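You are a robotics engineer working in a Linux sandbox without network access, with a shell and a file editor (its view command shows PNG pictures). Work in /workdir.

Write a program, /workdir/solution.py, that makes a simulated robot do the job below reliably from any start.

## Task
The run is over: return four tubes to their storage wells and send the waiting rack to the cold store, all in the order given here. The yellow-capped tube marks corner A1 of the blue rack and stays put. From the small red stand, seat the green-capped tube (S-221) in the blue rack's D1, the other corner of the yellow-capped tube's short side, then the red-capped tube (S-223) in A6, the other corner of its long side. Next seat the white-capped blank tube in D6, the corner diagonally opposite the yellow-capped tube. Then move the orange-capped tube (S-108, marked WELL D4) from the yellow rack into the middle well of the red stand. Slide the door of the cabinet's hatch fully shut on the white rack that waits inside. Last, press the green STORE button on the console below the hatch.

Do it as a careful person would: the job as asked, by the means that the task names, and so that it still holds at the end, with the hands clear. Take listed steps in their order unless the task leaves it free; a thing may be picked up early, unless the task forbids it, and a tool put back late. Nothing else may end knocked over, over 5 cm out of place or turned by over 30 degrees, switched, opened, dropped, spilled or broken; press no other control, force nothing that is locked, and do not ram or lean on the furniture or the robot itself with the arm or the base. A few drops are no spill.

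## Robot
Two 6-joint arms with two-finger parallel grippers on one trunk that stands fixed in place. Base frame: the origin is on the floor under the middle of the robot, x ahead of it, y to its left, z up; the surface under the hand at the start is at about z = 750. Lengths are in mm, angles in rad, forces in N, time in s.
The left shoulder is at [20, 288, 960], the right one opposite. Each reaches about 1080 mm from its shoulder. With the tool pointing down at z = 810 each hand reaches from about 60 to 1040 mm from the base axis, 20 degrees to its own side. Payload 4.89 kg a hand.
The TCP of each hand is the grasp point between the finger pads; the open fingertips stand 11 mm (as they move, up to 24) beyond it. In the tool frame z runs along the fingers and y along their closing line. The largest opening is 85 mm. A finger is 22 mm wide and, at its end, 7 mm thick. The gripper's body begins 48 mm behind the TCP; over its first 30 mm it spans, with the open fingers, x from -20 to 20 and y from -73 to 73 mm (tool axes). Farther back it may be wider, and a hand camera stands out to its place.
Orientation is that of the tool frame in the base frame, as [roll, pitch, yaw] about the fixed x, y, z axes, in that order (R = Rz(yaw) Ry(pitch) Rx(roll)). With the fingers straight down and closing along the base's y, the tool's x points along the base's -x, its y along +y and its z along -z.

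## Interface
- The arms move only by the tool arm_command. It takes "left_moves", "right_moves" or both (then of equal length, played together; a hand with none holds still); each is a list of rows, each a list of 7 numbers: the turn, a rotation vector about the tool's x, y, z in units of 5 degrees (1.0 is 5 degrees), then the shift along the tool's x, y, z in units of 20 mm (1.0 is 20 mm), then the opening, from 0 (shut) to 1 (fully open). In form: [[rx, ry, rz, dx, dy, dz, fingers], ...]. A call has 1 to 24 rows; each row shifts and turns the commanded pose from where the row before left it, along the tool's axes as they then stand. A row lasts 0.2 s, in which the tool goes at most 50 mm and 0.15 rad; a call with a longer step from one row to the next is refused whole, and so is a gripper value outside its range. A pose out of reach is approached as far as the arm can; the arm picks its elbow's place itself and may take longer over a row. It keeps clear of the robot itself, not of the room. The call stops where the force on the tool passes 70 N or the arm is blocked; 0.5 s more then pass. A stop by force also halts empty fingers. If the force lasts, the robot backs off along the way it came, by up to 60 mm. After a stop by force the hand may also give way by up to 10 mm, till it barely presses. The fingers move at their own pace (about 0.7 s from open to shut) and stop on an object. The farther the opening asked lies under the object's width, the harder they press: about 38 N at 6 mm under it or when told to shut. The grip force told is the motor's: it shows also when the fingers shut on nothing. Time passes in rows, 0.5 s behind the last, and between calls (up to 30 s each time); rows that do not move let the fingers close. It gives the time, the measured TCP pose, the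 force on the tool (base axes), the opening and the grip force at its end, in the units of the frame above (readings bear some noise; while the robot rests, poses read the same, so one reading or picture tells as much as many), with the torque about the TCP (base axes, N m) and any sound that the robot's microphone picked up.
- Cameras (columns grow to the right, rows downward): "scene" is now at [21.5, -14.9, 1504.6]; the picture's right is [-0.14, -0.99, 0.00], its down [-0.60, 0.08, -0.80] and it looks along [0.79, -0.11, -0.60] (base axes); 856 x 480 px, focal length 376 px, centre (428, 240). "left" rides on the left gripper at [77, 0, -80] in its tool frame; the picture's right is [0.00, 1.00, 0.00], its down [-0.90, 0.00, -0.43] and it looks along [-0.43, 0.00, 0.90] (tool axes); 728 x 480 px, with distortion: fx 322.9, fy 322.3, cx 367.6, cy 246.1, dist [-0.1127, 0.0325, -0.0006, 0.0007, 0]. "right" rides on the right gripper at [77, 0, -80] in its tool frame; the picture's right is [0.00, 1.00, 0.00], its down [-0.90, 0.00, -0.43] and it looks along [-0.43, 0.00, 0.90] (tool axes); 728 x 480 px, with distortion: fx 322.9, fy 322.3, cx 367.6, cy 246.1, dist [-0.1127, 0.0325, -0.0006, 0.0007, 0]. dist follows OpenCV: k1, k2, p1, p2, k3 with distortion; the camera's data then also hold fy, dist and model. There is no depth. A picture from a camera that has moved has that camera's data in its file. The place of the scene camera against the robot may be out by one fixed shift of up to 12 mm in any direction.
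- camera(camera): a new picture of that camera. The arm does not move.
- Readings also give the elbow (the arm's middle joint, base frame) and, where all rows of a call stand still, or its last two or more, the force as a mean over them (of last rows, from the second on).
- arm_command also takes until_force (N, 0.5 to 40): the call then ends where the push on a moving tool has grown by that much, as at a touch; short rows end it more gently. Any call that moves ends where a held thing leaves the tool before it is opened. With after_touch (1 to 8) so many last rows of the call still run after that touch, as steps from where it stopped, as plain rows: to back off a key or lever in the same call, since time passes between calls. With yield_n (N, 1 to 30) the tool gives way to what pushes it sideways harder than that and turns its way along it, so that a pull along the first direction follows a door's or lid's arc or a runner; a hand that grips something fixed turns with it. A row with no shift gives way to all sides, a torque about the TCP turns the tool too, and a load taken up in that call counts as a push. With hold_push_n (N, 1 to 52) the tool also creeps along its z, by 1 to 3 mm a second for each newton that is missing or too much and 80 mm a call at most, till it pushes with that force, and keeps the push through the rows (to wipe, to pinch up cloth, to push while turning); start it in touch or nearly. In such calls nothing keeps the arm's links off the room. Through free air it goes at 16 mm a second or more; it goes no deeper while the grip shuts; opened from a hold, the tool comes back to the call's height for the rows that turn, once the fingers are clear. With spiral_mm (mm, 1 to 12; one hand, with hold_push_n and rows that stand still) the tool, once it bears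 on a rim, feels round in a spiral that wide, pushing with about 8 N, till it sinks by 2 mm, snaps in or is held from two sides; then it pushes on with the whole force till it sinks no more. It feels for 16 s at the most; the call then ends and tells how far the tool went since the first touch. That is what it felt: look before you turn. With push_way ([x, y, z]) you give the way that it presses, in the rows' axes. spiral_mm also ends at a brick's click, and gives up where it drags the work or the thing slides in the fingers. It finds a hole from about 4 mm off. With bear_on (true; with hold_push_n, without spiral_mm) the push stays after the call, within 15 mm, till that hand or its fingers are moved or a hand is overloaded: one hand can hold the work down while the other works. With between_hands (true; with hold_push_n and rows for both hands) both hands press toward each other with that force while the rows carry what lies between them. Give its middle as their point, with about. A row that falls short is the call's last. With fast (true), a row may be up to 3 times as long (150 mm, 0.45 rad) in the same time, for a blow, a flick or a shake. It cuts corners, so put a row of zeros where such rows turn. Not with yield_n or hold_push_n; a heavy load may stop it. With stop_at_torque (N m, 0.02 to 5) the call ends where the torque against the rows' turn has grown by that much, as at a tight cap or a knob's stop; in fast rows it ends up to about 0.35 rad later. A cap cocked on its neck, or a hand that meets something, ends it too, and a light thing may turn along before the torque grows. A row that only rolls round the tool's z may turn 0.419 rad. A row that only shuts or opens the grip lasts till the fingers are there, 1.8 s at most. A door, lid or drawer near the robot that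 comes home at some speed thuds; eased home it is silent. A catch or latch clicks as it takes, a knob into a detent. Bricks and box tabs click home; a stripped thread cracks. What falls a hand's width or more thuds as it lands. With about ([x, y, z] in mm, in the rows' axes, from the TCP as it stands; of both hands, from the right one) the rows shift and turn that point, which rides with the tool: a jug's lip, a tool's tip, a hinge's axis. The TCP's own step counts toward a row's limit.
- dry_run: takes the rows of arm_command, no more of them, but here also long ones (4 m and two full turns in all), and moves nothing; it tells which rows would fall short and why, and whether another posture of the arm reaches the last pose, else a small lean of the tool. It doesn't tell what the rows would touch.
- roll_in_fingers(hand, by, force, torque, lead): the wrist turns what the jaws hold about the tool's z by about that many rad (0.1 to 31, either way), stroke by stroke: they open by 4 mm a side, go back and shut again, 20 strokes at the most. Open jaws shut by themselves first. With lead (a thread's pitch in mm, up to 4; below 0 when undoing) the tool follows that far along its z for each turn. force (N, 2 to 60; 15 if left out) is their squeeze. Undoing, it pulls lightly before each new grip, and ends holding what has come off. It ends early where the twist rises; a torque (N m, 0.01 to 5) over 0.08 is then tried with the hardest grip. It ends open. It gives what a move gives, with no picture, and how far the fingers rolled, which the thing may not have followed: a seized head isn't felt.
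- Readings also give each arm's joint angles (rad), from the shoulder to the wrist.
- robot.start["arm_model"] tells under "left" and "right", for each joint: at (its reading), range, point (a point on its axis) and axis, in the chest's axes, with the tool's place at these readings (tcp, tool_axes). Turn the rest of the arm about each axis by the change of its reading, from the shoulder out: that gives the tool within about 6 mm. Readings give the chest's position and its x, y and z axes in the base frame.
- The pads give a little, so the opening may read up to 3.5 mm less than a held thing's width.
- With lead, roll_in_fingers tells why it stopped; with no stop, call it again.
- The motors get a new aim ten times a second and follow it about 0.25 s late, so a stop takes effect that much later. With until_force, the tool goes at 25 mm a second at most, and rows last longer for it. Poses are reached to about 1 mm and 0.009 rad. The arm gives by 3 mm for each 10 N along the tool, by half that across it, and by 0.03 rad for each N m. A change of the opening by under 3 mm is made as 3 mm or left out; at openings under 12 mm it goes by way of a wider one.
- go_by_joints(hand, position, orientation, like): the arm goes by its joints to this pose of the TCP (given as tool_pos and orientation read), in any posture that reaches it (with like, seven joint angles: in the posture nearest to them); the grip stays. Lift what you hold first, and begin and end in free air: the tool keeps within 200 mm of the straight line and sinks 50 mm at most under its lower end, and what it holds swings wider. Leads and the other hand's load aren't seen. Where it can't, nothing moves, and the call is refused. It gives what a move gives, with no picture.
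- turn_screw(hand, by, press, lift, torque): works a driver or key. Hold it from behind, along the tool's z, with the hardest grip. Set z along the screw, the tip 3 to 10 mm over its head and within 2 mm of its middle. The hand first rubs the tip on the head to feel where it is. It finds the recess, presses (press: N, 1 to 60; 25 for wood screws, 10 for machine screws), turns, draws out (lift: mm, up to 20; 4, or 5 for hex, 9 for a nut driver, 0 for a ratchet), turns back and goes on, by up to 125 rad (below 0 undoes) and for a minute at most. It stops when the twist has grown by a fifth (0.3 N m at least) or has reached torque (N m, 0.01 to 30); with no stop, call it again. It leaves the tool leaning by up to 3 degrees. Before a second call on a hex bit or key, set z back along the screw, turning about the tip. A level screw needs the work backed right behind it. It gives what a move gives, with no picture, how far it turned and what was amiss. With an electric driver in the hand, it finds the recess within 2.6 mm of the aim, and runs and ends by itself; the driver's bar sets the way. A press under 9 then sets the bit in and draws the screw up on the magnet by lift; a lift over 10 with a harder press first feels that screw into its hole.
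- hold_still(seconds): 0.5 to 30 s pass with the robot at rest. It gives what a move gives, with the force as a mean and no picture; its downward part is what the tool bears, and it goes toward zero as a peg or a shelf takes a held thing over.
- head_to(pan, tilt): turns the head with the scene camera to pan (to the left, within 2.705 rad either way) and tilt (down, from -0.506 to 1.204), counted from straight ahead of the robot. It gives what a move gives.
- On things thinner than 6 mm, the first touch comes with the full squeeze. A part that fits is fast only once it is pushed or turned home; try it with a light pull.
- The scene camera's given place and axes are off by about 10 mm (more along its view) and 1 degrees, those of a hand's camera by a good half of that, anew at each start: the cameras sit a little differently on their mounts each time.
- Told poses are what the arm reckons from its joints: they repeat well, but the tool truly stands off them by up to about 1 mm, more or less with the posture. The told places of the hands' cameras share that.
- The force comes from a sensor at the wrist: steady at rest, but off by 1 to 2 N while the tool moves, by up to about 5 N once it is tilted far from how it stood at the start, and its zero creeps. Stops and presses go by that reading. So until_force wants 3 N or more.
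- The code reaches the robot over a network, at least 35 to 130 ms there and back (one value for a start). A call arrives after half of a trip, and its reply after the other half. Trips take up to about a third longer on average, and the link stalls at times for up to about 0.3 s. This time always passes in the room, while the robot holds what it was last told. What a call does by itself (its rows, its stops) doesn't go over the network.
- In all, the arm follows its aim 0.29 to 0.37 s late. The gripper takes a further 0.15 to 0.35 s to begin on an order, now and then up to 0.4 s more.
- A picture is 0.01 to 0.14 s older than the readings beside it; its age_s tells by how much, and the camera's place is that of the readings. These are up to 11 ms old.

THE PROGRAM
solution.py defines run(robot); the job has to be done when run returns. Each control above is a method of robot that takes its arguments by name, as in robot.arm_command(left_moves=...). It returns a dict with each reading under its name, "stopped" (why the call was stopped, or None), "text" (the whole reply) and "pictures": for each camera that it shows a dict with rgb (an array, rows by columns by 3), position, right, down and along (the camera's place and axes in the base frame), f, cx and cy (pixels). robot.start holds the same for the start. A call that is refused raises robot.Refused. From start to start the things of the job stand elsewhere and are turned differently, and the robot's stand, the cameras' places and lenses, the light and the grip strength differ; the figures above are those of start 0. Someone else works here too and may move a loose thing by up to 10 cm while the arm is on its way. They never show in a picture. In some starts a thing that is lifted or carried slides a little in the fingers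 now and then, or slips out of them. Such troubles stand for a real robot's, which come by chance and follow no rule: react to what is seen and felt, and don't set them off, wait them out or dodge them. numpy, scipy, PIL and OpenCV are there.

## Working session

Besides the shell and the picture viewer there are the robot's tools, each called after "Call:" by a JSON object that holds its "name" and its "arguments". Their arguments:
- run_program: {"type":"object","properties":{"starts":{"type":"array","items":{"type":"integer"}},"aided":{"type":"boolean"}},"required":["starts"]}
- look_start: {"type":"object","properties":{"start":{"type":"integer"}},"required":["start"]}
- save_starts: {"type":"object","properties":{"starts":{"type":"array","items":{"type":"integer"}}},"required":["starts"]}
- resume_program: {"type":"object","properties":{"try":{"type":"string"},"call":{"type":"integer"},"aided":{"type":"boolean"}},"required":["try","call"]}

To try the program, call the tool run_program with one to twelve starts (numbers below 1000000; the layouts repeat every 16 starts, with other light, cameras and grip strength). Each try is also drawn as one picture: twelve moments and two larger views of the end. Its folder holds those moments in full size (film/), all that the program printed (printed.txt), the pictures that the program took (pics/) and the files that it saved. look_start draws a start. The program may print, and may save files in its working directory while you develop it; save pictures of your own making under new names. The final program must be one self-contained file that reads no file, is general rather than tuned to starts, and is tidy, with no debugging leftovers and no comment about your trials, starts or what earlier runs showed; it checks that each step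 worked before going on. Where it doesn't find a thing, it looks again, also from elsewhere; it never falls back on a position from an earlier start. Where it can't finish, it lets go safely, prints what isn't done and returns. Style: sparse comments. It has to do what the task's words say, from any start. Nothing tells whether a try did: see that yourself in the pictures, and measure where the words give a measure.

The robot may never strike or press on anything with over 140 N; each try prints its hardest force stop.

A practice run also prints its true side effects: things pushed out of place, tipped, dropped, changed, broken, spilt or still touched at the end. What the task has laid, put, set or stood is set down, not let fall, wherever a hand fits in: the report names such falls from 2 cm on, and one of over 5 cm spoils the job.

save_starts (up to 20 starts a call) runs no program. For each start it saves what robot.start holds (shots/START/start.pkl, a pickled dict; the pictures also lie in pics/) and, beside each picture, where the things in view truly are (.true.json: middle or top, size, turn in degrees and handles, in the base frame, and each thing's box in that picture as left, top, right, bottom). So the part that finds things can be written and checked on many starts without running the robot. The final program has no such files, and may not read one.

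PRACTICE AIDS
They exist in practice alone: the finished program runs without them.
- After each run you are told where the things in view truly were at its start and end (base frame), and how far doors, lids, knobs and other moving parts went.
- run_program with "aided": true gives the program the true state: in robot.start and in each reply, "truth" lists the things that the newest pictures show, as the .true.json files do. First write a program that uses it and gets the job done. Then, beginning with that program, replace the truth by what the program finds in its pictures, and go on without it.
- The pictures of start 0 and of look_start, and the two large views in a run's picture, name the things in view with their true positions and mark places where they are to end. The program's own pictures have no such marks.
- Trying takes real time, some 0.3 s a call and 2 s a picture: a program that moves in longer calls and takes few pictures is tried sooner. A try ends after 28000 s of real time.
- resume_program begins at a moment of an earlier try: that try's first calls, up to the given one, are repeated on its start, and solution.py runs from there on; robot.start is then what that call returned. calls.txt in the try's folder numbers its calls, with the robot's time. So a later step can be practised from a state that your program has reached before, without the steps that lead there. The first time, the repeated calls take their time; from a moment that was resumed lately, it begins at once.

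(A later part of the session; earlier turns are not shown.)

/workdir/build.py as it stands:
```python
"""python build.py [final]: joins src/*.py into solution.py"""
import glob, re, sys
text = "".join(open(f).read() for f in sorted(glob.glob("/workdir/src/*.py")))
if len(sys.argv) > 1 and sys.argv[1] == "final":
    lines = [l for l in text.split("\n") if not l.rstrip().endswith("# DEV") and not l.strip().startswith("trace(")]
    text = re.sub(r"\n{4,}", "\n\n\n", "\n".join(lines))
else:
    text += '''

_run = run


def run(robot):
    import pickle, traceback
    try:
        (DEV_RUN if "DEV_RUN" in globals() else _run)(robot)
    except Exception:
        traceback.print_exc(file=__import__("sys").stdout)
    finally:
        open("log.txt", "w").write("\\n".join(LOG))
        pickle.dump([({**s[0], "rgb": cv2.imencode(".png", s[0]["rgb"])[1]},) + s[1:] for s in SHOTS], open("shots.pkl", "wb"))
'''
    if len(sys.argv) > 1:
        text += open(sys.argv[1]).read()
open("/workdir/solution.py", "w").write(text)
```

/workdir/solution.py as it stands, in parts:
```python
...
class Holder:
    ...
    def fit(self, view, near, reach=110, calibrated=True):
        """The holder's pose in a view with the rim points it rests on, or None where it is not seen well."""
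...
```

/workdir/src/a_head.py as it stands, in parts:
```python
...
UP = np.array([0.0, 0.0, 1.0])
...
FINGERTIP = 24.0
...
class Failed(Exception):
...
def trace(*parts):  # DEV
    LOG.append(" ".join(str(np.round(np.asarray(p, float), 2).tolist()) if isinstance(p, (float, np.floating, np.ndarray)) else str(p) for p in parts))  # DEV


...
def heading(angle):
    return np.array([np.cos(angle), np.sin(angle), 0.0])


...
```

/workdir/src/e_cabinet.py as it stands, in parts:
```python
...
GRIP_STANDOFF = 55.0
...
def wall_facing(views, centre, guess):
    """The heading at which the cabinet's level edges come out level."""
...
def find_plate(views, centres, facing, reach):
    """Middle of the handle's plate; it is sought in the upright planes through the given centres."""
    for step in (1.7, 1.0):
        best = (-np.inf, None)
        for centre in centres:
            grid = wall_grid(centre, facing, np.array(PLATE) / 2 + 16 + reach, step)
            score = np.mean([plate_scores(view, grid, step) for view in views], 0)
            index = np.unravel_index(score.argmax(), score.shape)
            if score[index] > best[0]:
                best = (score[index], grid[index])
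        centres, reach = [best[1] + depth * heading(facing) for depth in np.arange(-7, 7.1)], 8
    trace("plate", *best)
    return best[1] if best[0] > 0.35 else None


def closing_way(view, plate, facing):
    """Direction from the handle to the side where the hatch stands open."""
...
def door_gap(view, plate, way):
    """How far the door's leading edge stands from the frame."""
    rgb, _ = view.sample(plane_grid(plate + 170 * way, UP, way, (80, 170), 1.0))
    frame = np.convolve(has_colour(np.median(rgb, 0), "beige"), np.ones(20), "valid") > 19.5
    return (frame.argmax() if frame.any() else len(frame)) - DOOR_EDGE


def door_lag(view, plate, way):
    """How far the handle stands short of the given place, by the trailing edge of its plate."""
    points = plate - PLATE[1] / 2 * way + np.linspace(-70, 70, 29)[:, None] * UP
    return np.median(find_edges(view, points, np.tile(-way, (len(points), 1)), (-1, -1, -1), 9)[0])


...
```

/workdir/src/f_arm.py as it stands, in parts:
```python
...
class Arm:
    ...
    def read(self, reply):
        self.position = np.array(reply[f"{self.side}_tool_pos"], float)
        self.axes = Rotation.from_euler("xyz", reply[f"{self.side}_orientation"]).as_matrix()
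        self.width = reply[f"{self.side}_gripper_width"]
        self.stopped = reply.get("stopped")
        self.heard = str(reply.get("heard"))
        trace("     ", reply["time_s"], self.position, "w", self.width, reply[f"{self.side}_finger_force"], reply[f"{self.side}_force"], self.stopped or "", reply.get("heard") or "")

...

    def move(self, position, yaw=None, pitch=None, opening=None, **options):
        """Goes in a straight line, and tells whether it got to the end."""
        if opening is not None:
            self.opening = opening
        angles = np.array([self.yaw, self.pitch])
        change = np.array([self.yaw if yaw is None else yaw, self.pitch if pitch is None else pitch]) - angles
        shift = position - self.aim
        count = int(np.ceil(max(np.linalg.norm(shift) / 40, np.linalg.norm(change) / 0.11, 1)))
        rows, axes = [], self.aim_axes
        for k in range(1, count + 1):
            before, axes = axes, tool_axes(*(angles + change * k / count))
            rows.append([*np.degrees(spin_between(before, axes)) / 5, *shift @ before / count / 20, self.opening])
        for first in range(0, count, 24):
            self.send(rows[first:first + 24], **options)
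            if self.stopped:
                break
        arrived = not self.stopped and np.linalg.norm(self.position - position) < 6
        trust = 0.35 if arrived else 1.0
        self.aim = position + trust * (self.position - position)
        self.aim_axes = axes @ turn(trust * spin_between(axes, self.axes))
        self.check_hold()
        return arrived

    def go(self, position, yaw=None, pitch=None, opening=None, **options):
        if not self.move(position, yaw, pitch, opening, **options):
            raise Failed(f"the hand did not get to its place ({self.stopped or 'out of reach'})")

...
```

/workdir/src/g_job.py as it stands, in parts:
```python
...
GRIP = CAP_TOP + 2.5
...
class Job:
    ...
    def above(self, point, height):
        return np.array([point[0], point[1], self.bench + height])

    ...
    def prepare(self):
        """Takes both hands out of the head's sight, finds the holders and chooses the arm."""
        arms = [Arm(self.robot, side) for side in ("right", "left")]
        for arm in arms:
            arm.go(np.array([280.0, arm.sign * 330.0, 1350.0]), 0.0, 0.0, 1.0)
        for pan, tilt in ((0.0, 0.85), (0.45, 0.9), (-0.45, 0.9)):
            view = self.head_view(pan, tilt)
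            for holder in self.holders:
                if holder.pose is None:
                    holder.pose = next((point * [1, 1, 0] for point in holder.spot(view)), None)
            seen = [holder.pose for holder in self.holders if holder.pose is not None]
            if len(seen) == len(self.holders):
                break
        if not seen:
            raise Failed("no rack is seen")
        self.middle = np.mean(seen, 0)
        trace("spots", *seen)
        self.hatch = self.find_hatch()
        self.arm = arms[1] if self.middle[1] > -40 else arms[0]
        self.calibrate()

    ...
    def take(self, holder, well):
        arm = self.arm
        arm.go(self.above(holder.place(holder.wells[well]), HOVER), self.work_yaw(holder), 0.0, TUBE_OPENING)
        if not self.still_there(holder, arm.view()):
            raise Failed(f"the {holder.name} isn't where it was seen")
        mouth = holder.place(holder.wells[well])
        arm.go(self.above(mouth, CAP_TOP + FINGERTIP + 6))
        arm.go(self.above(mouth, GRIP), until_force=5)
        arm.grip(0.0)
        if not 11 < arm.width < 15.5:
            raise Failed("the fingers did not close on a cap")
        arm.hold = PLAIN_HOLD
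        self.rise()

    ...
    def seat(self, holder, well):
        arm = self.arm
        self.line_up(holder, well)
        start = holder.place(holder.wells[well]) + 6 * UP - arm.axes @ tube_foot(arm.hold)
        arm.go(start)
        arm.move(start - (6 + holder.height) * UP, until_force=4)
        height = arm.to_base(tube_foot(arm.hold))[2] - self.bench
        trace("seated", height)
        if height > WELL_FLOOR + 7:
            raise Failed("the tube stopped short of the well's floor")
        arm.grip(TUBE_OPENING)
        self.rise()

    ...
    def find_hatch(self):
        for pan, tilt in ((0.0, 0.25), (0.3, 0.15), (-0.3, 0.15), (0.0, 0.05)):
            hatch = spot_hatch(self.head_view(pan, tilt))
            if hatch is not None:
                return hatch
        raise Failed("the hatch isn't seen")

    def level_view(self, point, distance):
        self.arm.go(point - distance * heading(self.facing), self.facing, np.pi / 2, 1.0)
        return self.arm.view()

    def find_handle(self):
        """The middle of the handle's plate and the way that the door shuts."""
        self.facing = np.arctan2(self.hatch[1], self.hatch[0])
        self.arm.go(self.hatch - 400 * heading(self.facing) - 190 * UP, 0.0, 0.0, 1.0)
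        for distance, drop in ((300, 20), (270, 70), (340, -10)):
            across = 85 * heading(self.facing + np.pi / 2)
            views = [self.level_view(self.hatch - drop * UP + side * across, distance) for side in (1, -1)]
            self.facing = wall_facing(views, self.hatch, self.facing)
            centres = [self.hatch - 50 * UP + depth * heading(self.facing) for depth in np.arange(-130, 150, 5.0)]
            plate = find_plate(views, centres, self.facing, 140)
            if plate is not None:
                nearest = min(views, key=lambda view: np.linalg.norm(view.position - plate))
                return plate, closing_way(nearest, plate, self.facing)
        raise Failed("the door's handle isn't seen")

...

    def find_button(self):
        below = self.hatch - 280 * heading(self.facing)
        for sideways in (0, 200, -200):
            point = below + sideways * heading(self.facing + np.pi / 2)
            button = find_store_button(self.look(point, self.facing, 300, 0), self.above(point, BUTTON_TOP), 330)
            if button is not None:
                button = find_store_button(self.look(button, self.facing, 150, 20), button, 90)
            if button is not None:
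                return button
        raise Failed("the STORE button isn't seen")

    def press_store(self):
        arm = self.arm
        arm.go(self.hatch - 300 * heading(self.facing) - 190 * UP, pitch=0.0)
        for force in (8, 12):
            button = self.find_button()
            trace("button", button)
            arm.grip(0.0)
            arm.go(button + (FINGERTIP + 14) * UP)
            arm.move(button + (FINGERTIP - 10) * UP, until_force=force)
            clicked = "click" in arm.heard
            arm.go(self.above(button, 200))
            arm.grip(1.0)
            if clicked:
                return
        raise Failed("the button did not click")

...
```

```bash
cd /workdir && python - <<'E'
s=open('src/e_cabinet.py').read()
s=s.replace("best[0] > 0.35","best[0] > 0.53")
open('src/e_cabinet.py','w').write(s)

s=open('src/f_arm.py').read()
s=s.replace("def move(self, position, yaw=None, pitch=None, opening=None, **options):","def move(self, position, yaw=None, pitch=None, opening=None, step=40.0, **options):")
s=s.replace("np.linalg.norm(shift) / 40,","np.linalg.norm(shift) / step,")
open('src/f_arm.py','w').write(s)

s=open('src/g_job.py').read()
a=s.index('    def find_handle'); b=s.index('    def find_button')
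s=s[:a]+'''    def stereo(self, point, distance):
        across = 60 * heading(self.facing + np.pi / 2)
        return [self.level_view(point + side * across, distance) for side in (1, -1)]

    def find_handle(self):
        """The middle of the handle's plate, the way that the door shuts, and how far."""
        for distance, drop in ((300, 20), (270, 60), (340, -10)):
            views = self.stereo(self.hatch - drop * UP, distance)
            self.facing = wall_facing(views, self.hatch, self.facing)
            ahead = heading(self.facing)
            centres = [self.hatch - 50 * UP + depth * ahead for depth in np.arange(-130, 150, 6.0)]
            first = find_plate(views, centres, self.facing, 140)
            if first is None:
                continue
            views = self.stereo(first + 30 * UP, 280)
            plate = find_plate(views, [first + depth * ahead for depth in range(-20, 21, 5)], self.facing, 25)
            if plate is not None and np.linalg.norm(plate - first) < 15:
                way = closing_way(views[0], plate, self.facing)
                return plate, way, door_gap(max(views, key=lambda view: view.position @ way), plate, way)
        raise Failed("the door's handle isn't seen")

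    def slide_door(self, plate, way, gap):
        """Returns where the handle was left, and whether the door was felt to stop."""
        arm, ahead, home = self.arm, heading(self.facing), False
        grip = plate - GRIP_STANDOFF * ahead
        arm.go(grip - 55 * ahead, opening=0.6 if gap > 30 else 0.4)
        if arm.move(grip, step=4, until_force=6):
            arm.grip(0.0)
        if 6 < arm.width < 14:
            if gap < 20 or arm.move(arm.aim + (gap - 14) * way, until_force=15, yield_n=6):
                arm.move(arm.aim + 40 * way, step=2, until_force=15, yield_n=6)
            home = bool(arm.stopped) and arm.width > 6
            plate = plate + ((arm.position - plate) @ way - 2) * way
        arm.grip(0.4)
        arm.go(arm.aim - 70 * ahead)
        return plate, home

    def shut_hatch(self):
        self.facing = np.arctan2(self.hatch[1], self.hatch[0])
        self.arm.go(self.hatch - 400 * heading(self.facing) - 190 * UP, 0.0, 0.0, 1.0)
        plate, way, gap = self.find_handle()
        for _ in range(4):
            trace("door", plate, way, self.facing, gap)
            plate, home = self.slide_door(plate, way, gap)
            view = self.level_view(plate + 30 * UP, 200)
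            lag, gap = door_lag(view, plate, way), door_gap(view, plate, way)
            trace("shut?", home, lag, gap)
            if home and lag < 4 and gap < 4:
                return
            plate, way, gap = self.find_handle() if gap > 25 else (plate - lag * way, way, gap + lag)
        raise Failed("the door isn't seen to be shut")

'''+s[b:]
s=s.replace('''        arm.go(start)
        arm.move(start - (6 + holder.height) * UP, until_force=4)
''','''        arm.go(start)
        if arm.move(start - 12 * UP, step=2, until_force=4):
            arm.move(start - (6 + holder.height) * UP, step=3, until_force=4)
''')
s=s.replace("arm.move(button + (FINGERTIP - 10) * UP, until_force=force)","arm.move(button + (FINGERTIP - 9) * UP, step=2, until_force=force)")
s=s.replace("arm.go(self.above(mouth, GRIP), until_force=5)","arm.go(self.above(mouth, GRIP), step=4, until_force=5)")
open('src/g_job.py','w').write(s)
E
python build.py && python -c "import solution"
```

```text
(no output)
```

Call:
{"name": "run_program", "arguments": {"starts": [20,23,101,102]}}

```text
start 20: the program ran to its end; ended at 189 s after 134 calls; force stops 0; side effects: none; picture: runs/009_start20/film.png
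truly, at the start (base frame, mm): sample tube middle [470.0, 218.0, 775.0], turned -90.0 degrees; blue rack well d-one top [484.0, -33.0, 753.0], turned -17.0 degrees; blue rack well a-six top [586.0, -7.0, 753.0], turned -17.0 degrees; blank tube middle [470.0, 190.0, 775.0], turned -90.0 degrees; blue rack well d-six top [570.0, -59.0, 753.0], turned -17.0 degrees; small tube stand centre well top [470.0, 190.0, 753.0], turned -90.0 degrees; hatch sliding door middle [1067.0, -21.0, 1283.0], slid to 142.0 (shut 0.0, open 232.0); store button middle [818.0, 335.0, 799.0], slid to -0.0 (shut 0.0, open 3.0); expired sample tube middle [500.0, 19.0, 775.0], turned -5.0 degrees; clear guard door middle [651.0, 611.0, 1416.0], turned to 0.0 degrees (shut 0.0, open 60.0)
truly, at the end (base frame, mm): sample tube middle [484.0, -33.0, 775.0], turned -90.0 degrees; blue rack well d-one top [484.0, -33.0, 753.0], turned -17.0 degrees; sample tube middle [585.0, -7.0, 775.0], turned -91.0 degrees; blue rack well a-six top [586.0, -7.0, 753.0], turned -17.0 degrees; blank tube middle [571.0, -59.0, 775.0], turned -90.0 degrees; blue rack well d-six top [570.0, -59.0, 753.0], turned -17.0 degrees; sample tube middle [470.0, 190.0, 775.0], turned -90.0 degrees; small tube stand centre well top [470.0, 190.0, 753.0], turned -90.0 degrees; hatch sliding door middle [1067.0, 121.0, 1283.0], slid to -0.0 (shut 0.0, open 232.0); store button middle [818.0, 335.0, 799.0], slid to -0.0 (shut 0.0, open 3.0); expired sample tube middle [500.0, 19.0, 775.0], turned -5.0 degrees; emergency stop knob middle [855.0, 408.0, 819.0], slid to 0.0 (shut 0.0, open 6.0); fetch button middle [818.0, 295.0, 799.0], slid to -0.0 (shut 0.0, open 3.0); vortexer cup middle [705.0, 325.0, 824.0], slid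 to -0.0 (shut 0.0, open 3.0); cell main switch middle [855.0, 238.0, 801.0], turned to 90.0 degrees (shut 0.0, open 90.0); vortexer mode dial middle [632.0, 342.0, 817.0], turned to 0.0 degrees (shut 0.0, open 90.0)
truly, parts that move: hatch sliding door slides from 0 (shut) to 232 (open) mm: 142 at the start, -0 to 142 on the way, -0 at the end; store button slides from 0 (shut) to 3 (open) mm: -0 at the start, -0 to 2.4 on the way, -0 at the end; clear guard door turns from 0 (shut) to 60 (open) degrees: 0 at the start, 0 to 0 on the way, 0 at the end; warmer temperature dial turns from 0 (shut) to 180 (open) degrees: 0 at the start, 0 to 0 on the way, 0 at the end; warmer start button slides from 0 (shut) to 3 (open) mm: -0 at the start, -0 to -0 on the way, -0 at the end; vortexer mode dial turns from 0 (shut) to 90 (open) degrees: 0 at the start, 0 to 0 on the way, 0 at the end; vortexer cup slides from 0 (shut) to 3 (open) mm: -0 at the start, -0 to -0 on the way, -0 at the end; scan button slides from 0 (shut) to 3 (open) mm: -0 at the start, -0 to -0 on the way, -0 at the end
All steps are done.

start 23: the program ran to its end; ended at 197 s after 134 calls; force stops 0; side effects: none; picture: runs/009_start23/film.png
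truly, at the start (base frame, mm): sample tube middle [470.0, -82.0, 775.0], turned -90.0 degrees; blue rack well d-one top [603.0, -264.0, 753.0], turned -176.0 degrees; sample tube middle [470.0, -138.0, 775.0], turned -90.0 degrees; blue rack well a-six top [517.0, -324.0, 753.0], turned -176.0 degrees; blank tube middle [470.0, -110.0, 775.0], turned -90.0 degrees; blue rack well d-six top [513.0, -271.0, 753.0], turned -176.0 degrees; sample tube middle [583.0, -125.0, 775.0], turned -90.0 degrees; small tube stand centre well top [470.0, -110.0, 753.0], turned -90.0 degrees; hatch sliding door middle [1067.0, -321.0, 1283.0], slid to 142.0 (shut 0.0, open 232.0); store button middle [818.0, 35.0, 799.0], slid to -0.0 (shut 0.0, open 3.0); expired sample tube middle [607.0, -318.0, 775.0], turned -164.0 degrees; clear guard door middle [650.0, 311.0, 1416.0], turned to 0.0 degrees (shut 0.0, open 60.0)
truly, at the end (base frame, mm): blue rack well d-one top [603.0, -264.0, 753.0], turned -176.0 degrees; sample tube middle [517.0, -324.0, 775.0], turned -90.0 degrees; blue rack well a-six top [517.0, -324.0, 753.0], turned -176.0 degrees; blue rack well d-six top [513.0, -271.0, 753.0], turned -176.0 degrees; small tube stand centre well top [470.0, -110.0, 753.0], turned -90.0 degrees; hatch sliding door middle [1067.0, -179.0, 1283.0], slid to -0.0 (shut 0.0, open 232.0); store button middle [818.0, 35.0, 799.0], slid to -0.0 (shut 0.0, open 3.0); expired sample tube middle [607.0, -318.0, 775.0], turned -164.0 degrees; emergency stop knob middle [855.0, 108.0, 819.0], slid to 0.0 (shut 0.0, open 6.0); fetch button middle [818.0, -5.0, 799.0], slid to -0.0 (shut 0.0, open 3.0); vortexer cup middle [705.0, 25.0, 824.0], slid to -0.0 (shut 0.0, open 3.0); cell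 main switch middle [855.0, -62.0, 801.0], turned to 90.0 degrees (shut 0.0, open 90.0); vortexer mode dial middle [632.0, 42.0, 817.0], turned to 0.0 degrees (shut 0.0, open 90.0); tube rack middle [610.0, -170.0, 763.0], turned -90.0 degrees; scan button middle [805.0, -282.0, 797.0], slid to -0.0 (shut 0.0, open 3.0); clear guard door middle [650.0, 311.0, 1416.0], turned to 0.0 degrees (shut 0.0, open 60.0)
truly, parts that move: hatch sliding door slides from 0 (shut) to 232 (open) mm: 142 at the start, -0 to 142.7 on the way, -0 at the end; store button slides from 0 (shut) to 3 (open) mm: -0 at the start, -0 to 2.5 on the way, -0 at the end; clear guard door turns from 0 (shut) to 60 (open) degrees: 0 at the start, 0 to 0 on the way, 0 at the end; scan button slides from 0 (shut) to 3 (open) mm: -0 at the start, -0 to -0 on the way, -0 at the end; warmer temperature dial turns from 0 (shut) to 180 (open) degrees: 0 at the start, 0 to 0 on the way, 0 at the end; warmer start button slides from 0 (shut) to 3 (open) mm: -0 at the start, -0 to -0 on the way, -0 at the end; vortexer mode dial turns from 0 (shut) to 90 (open) degrees: 0 at the start, 0 to 0 on the way, 0 at the end; vortexer cup slides from 0 (shut) to 3 (open) mm: -0 at the start, -0 to -0 on the way, -0 at the end
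All steps are done.

start 101: the program ran to its end; ended at 189 s after 136 calls; force stops 0; side effects: none; picture: runs/009_start101/film.png
truly, at the start (base frame, mm): sample tube middle [470.0, 218.0, 775.0], turned -90.0 degrees; blue rack well d-one top [483.0, 39.0, 753.0], turned -107.0 degrees; sample tube middle [470.0, 162.0, 775.0], turned -90.0 degrees; blue rack well a-six top [507.0, -63.0, 753.0], turned -107.0 degrees; blank tube middle [470.0, 190.0, 775.0], turned -90.0 degrees; blue rack well d-six top [456.0, -47.0, 753.0], turned -107.0 degrees; small tube stand centre well top [470.0, 190.0, 753.0], turned -90.0 degrees; hatch sliding door middle [1067.0, -21.0, 1283.0], slid to 142.0 (shut 0.0, open 232.0); store button middle [818.0, 335.0, 799.0], slid to -0.0 (shut 0.0, open 3.0); expired sample tube middle [534.0, 23.0, 775.0], turned -95.0 degrees; clear guard door middle [651.0, 611.0, 1416.0], turned to 0.0 degrees (shut 0.0, open 60.0)
truly, at the end (base frame, mm): sample tube middle [482.0, 39.0, 775.0], turned -91.0 degrees; blue rack well d-one top [483.0, 39.0, 753.0], turned -107.0 degrees; sample tube middle [507.0, -63.0, 775.0], turned -90.0 degrees; blue rack well a-six top [507.0, -63.0, 753.0], turned -107.0 degrees; blank tube middle [455.0, -47.0, 775.0], turned -90.0 degrees; blue rack well d-six top [456.0, -47.0, 753.0], turned -107.0 degrees; sample tube middle [470.0, 190.0, 775.0], turned -90.0 degrees; small tube stand centre well top [470.0, 190.0, 753.0], turned -90.0 degrees; hatch sliding door middle [1067.0, 121.0, 1283.0], slid to -0.0 (shut 0.0, open 232.0); store button middle [818.0, 335.0, 799.0], slid to -0.0 (shut 0.0, open 3.0); expired sample tube middle [534.0, 23.0, 775.0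], turned -95.0 degrees; emergency stop knob middle [855.0, 408.0, 819.0], slid to 0.0 (shut 0.0, open 6.0); fetch button middle [818.0, 295.0, 799.0], slid to -0.0 (shut 0.0, open 3.0); vortexer cup middle [705.0, 325.0, 824.0], slid to -0.0 (shut 0.0, open 3.0); cell main switch middle [855.0, 238.0, 801.0], turned to 90.0 degrees (shut 0.0, open 90.0); vortexer mode dial middle [632.0, 342.0, 817.0], turned to 0.0 degrees (shut 0.0, open 90.0)
truly, parts that move: hatch sliding door slides from 0 (shut) to 232 (open) mm: 142 at the start, -0 to 142 on the way, -0 at the end; store button slides from 0 (shut) to 3 (open) mm: -0 at the start, -0 to 2.5 on the way, -0 at the end; clear guard door turns from 0 (shut) to 60 (open) degrees: 0 at the start, 0 to 0 on the way, 0 at the end; warmer temperature dial turns from 0 (shut) to 180 (open) degrees: 0 at the start, 0 to 0 on the way, 0 at the end; vortexer mode dial turns from 0 (shut) to 90 (open) degrees: 0 at the start, 0 to 0 on the way, 0 at the end; vortexer cup slides from 0 (shut) to 3 (open) mm: -0 at the start, -0 to -0 on the way, -0 at the end; scan button slides from 0 (shut) to 3 (open) mm: -0 at the start, -0 to -0 on the way, -0 at the end; transfer carriage slides from 0 (shut) to 330 (open) mm: 0 at the start, 0 to 0 on the way, 0 at the end
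All steps are done.

start 102: the program ran to its end; ended at 183 s after 134 calls; force stops 0; side effects: none; picture: runs/009_start102/film.png
truly, at the start (base frame, mm): sample tube middle [470.0, 218.0, 775.0], turned -90.0 degrees; blue rack well d-one top [567.0, -86.0, 753.0], turned 72.0 degrees; sample tube middle [470.0, 162.0, 775.0], turned -90.0 degrees; blue rack well a-six top [543.0, 16.0, 753.0], turned 72.0 degrees; blank tube middle [470.0, 190.0, 775.0], turned -90.0 degrees; blue rack well d-six top [594.0, 0.0, 753.0], turned 72.0 degrees; sample tube middle [583.0, 175.0, 775.0], turned -90.0 degrees; small tube stand centre well top [470.0, 190.0, 753.0], turned -90.0 degrees; hatch sliding door middle [1067.0, -21.0, 1283.0], slid to 142.0 (shut 0.0, open 232.0); store button middle [818.0, 335.0, 799.0], slid to -0.0 (shut 0.0, open 3.0)
truly, at the end (base frame, mm): sample tube middle [566.0, -86.0, 775.0], turned -90.0 degrees; blue rack well d-one top [567.0, -86.0, 753.0], turned 72.0 degrees; sample tube middle [542.0, 16.0, 775.0], turned -90.0 degrees; blue rack well a-six top [543.0, 16.0, 753.0], turned 72.0 degrees; blank tube middle [595.0, 0.0, 775.0], turned -90.0 degrees; blue rack well d-six top [595.0, 0.0, 753.0], turned 72.0 degrees; sample tube middle [470.0, 190.0, 775.0], turned -90.0 degrees; small tube stand centre well top [470.0, 190.0, 753.0], turned -90.0 degrees; hatch sliding door middle [1067.0, 121.0, 1283.0], slid to -0.0 (shut 0.0, open 232.0); store button middle [818.0, 335.0, 799.0], slid to -0.0 (shut 0.0, open 3.0); expired sample tube middle [516.0, -70.0, 775.0], turned 84.0 degrees; emergency stop knob middle [855.0, 408.0, 819.0], slid to 0.0 (shut 0.0, open 6.0); fetch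 button middle [818.0, 295.0, 799.0], slid to -0.0 (shut 0.0, open 3.0); vortexer cup middle [705.0, 325.0, 824.0], slid to -0.0 (shut 0.0, open 3.0); cell main switch middle [855.0, 238.0, 801.0], turned to 90.0 degrees (shut 0.0, open 90.0); vortexer mode dial middle [632.0, 342.0, 817.0], turned to 0.0 degrees (shut 0.0, open 90.0)
truly, parts that move: hatch sliding door slides from 0 (shut) to 232 (open) mm: 142 at the start, -0 to 142 on the way, -0 at the end; store button slides from 0 (shut) to 3 (open) mm: -0 at the start, -0 to 2.6 on the way, -0 at the end; warmer temperature dial turns from 0 (shut) to 180 (open) degrees: 0 at the start, 0 to 0 on the way, 0 at the end; warmer start button slides from 0 (shut) to 3 (open) mm: -0 at the start, -0 to -0 on the way, -0 at the end; vortexer mode dial turns from 0 (shut) to 90 (open) degrees: 0 at the start, 0 to 0 on the way, 0 at the end; vortexer cup slides from 0 (shut) to 3 (open) mm: -0 at the start, -0 to -0 on the way, -0 at the end; scan button slides from 0 (shut) to 3 (open) mm: -0 at the start, -0 to -0 on the way, -0 at the end; transfer carriage slides from 0 (shut) to 330 (open) mm: 0 at the start, 0 to 0 on the way, 0 at the end
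All steps are done.
```

```bash
cd /workdir && mkdir -p keep && python build.py final && cp solution.py keep/v1_final.py && python build.py && cp -r src keep/src_v1
cat > dev/lg.py <<'E'
import sys,glob,re
for d in sorted(glob.glob(f'/workdir/runs/{sys.argv[1]}*')):
    L=open(d+'/log.txt').read().split('\n'); g=lambda k:[l for l in L if l.startswith(k)]
    print(d.split('/')[-1],'cal',[l.split('] ')[2].split(' [')[0] for l in g('calibration')],'hold',[re.findall(r'-?\d+\.\d+',l)[:4]+l.split()[-1:] for l in g('hold') if abs(float(re.findall(r'-?\d+\.\d+',l)[2])-3)>1.2 or abs(float(re.findall(r'-?\d+\.\d+',l)[3]))>0.03 or float(l.split()[-1])<0.8],'seat',[l.split()[1] for l in g('seated')],'plate',[l.split()[1] for l in g('plate')],g('shut?'),[l[7:] for l in g('button')],g('FAILED'))
E
python dev/lg.py 009; sed -n '/===== shut/,$p' runs/009_start23/log.txt | cut -c1-150
```

```text
009_start101 cal ['750.18 0.36'] hold [] seat ['2.44', '3.32', '2.69', '2.48'] plate ['0.69', '0.73'] ['shut? True -0.22 -5.0'] ['[816.7, 333.9, 802.18]'] []
009_start102 cal ['750.26 0.4'] hold [] seat ['3.7', '2.64', '3.25', '2.48'] plate ['0.89', '0.71'] ['shut? True -2.05 -3.0'] ['[818.71, 335.73, 802.26]'] []
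009_start20 cal ['750.49 0.28'] hold [] seat ['2.68', '2.67', '3.37', '2.23'] plate ['0.76', '0.73'] ['shut? True -1.77 -4.0'] ['[817.61, 335.95, 802.49]'] []
009_start23 cal ['750.37 0.37'] hold [['-0.3', '0.03', '1.74', '0.0', '1.0']] seat ['2.98', '3.15', '3.03', '3.4'] plate ['0.82', '0.71'] ['shut? True -1.57 -5.0'] ['[817.7, 34.53, 802.37]'] []
===== shut the hatch
      146.3 [663.5, -114.2, 1103.3] w 85.1 0.0 [-0.3, 0.3, -0.5]  
      150.1 [771.9, -72.3, 1273.6] w 85.1 0.0 [0.4, 0.9, 3.8]  
   pic 26
      151.6 [752.4, -190.2, 1273.0] w 85.1 0.2 [1.1, 1.2, 4.4]  
   pic 27
plate 0.82 [1063.52, -212.59, 1238.83]
      156.4 [783.9, -151.3, 1268.7] w 85.1 0.1 [0.5, 0.9, 4.6]  
   pic 28
      157.9 [783.6, -271.4, 1269.0] w 85.1 0.0 [0.4, 1.7, 4.8]  
   pic 29
plate 0.71 [1061.52, -212.58, 1238.83]
door [1061.52, -212.58, 1238.83] [0.01, 1.0, 0.0] -0.01 139.0
      160.3 [951.5, -212.1, 1238.4] w 51.1 0.0 [-0.1, 1.9, 4.5]  
      163.9 [1005.7, -212.5, 1238.8] w 51.1 0.0 [0.1, 1.5, 4.7]  
      165.5 [1005.7, -212.4, 1238.7] w 9.7 44.9 [-0.1, 2.1, 4.8]  
      171.3 [1006.0, -88.8, 1238.7] w 9.7 44.8 [-4.1, -1.4, 4.8]  
      174.8 [1006.1, -69.7, 1238.5] w 9.7 44.7 [-0.6, -0.6, 4.8] stopped in row 15 (right hand): the force on the tool changed by as much as was asked
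      176.1 [1006.0, -68.6, 1238.5] w 34.4 0.0 [0.8, 1.3, 4.6]  
      177.3 [936.5, -68.4, 1237.8] w 34.4 0.1 [0.5, 1.7, 4.7]  
      179.4 [862.5, -70.1, 1268.9] w 84.7 0.1 [0.6, 1.8, 4.5]  
   pic 30
shut? True -1.57 -5.0
===== press STORE
      183.3 [758.0, -180.5, 1103.5] w 84.7 0.0 [-0.1, 0.0, 0.1]  
      184.4 [778.1, -180.5, 1050.9] w 84.7 0.0 [0.0, -0.1, 0.2]  
   pic 31
      186.9 [836.4, 30.6, 900.6] w 84.7 0.1 [0.3, -0.3, 0.1]  
   pic 32
button [817.7, 34.53, 802.37]
      189.1 [836.7, 30.3, 899.9] w 0.0 33.9 [-0.3, -0.3, 0.0]  
      190.3 [817.0, 33.6, 839.6] w 0.0 33.8 [0.2, 0.1, 0.3]  
      193.5 [817.9, 33.8, 824.6] w 0.0 35.0 [-0.2, 0.1, 2.2] stopped in row 12 (right hand): the force on the tool changed by as much as was asked; th
      195.1 [817.3, 34.7, 949.0] w 0.0 34.1 [-0.1, -0.1, -0.5]  
      196.8 [817.3, 34.7, 949.0] w 85.1 0.0 [-0.2, -0.2, -0.2]  
```

View /workdir/runs/009_start23/film.png

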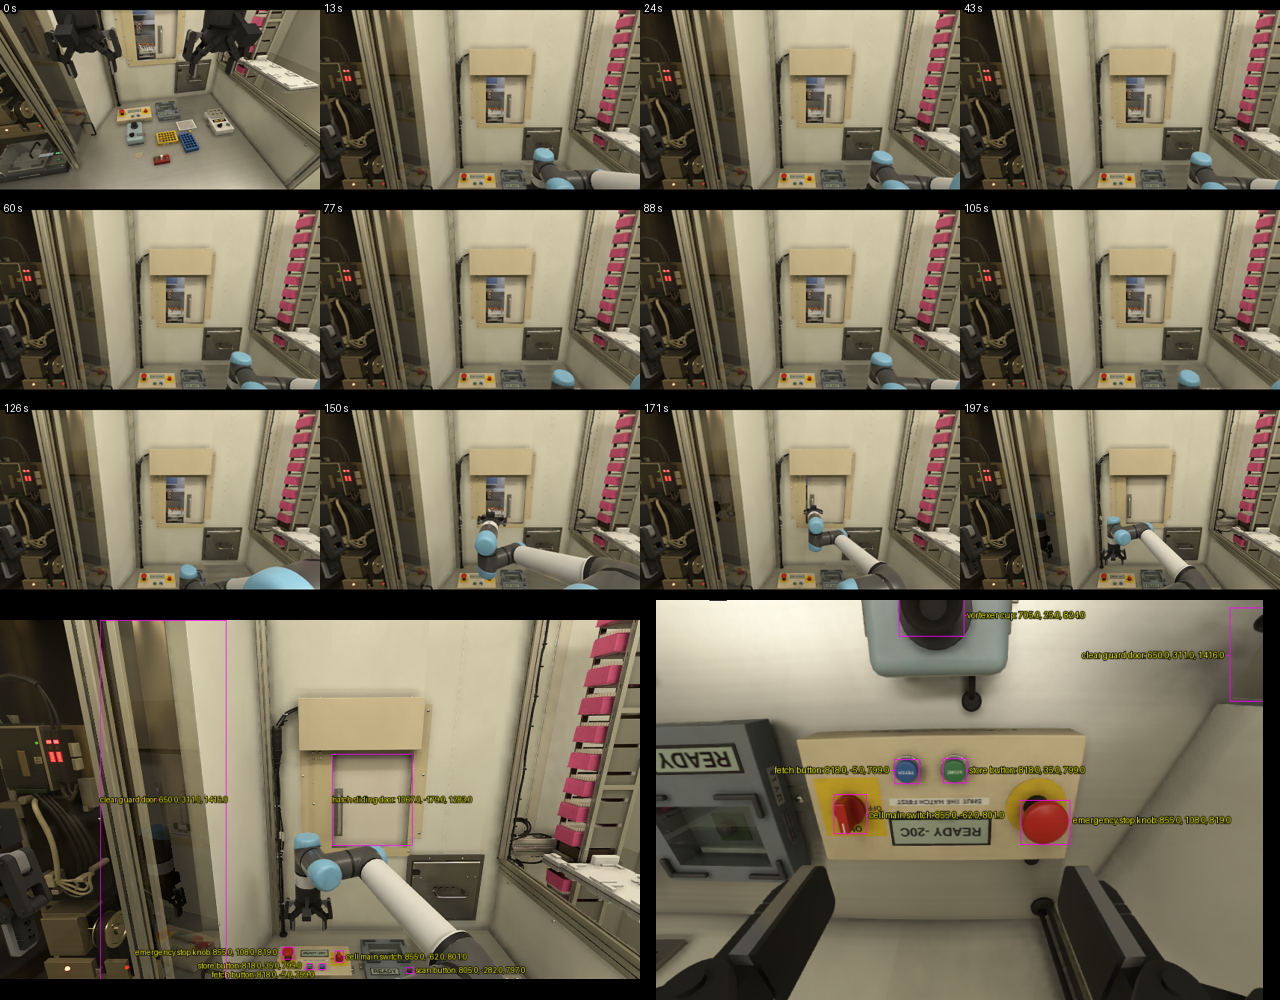

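```bash
cd /workdir && python - <<'E'
s=open('src/g_job.py').read()
s=s.replace("        self.hatch = self.find_hatch()\n","")
s=s.replace("        for pan, tilt in ((0.0, 0.85), (0.45","        self.hatch = self.find_hatch()\n        for pan, tilt in ((0.0, 0.85), (0.45")
s=s.replace("for force in (8, 12):","for force in (12, 16):")
open('src/g_job.py','w').write(s)
E
python build.py; grep -h -A14 '"clear guard door"' shots/7/pics/*scene*.true.json | tr -d ' \n' | cut -c1-500
```

```text
{"time_s":0.0,"things":[{"name":"bluerackwelld-one","top":[603.0,-264.0,753.0],"size":[15.0,15.0],"yaw":-176.0},{"name":"sampletube","centre":[470.0,-138.0,775.0],"size":[12.0,12.0,44.0],"yaw":-90.0,"tilt":0,"foot_top_z":[753.0,797.0],"box":[492,396,498,403]},{"name":"bluerackwella-six","top":[517.0,-324.0,753.0],"size":[15.0,15.0],"yaw":-176.0},{"name":"bluerackwelld-six","top":[513.0,-271.0,753.0],"size":[15.0,15.0],"yaw":-176.0},{"name":"smalltubestandcentrewell","top":[470.0,-110.0,753.0],"s
```

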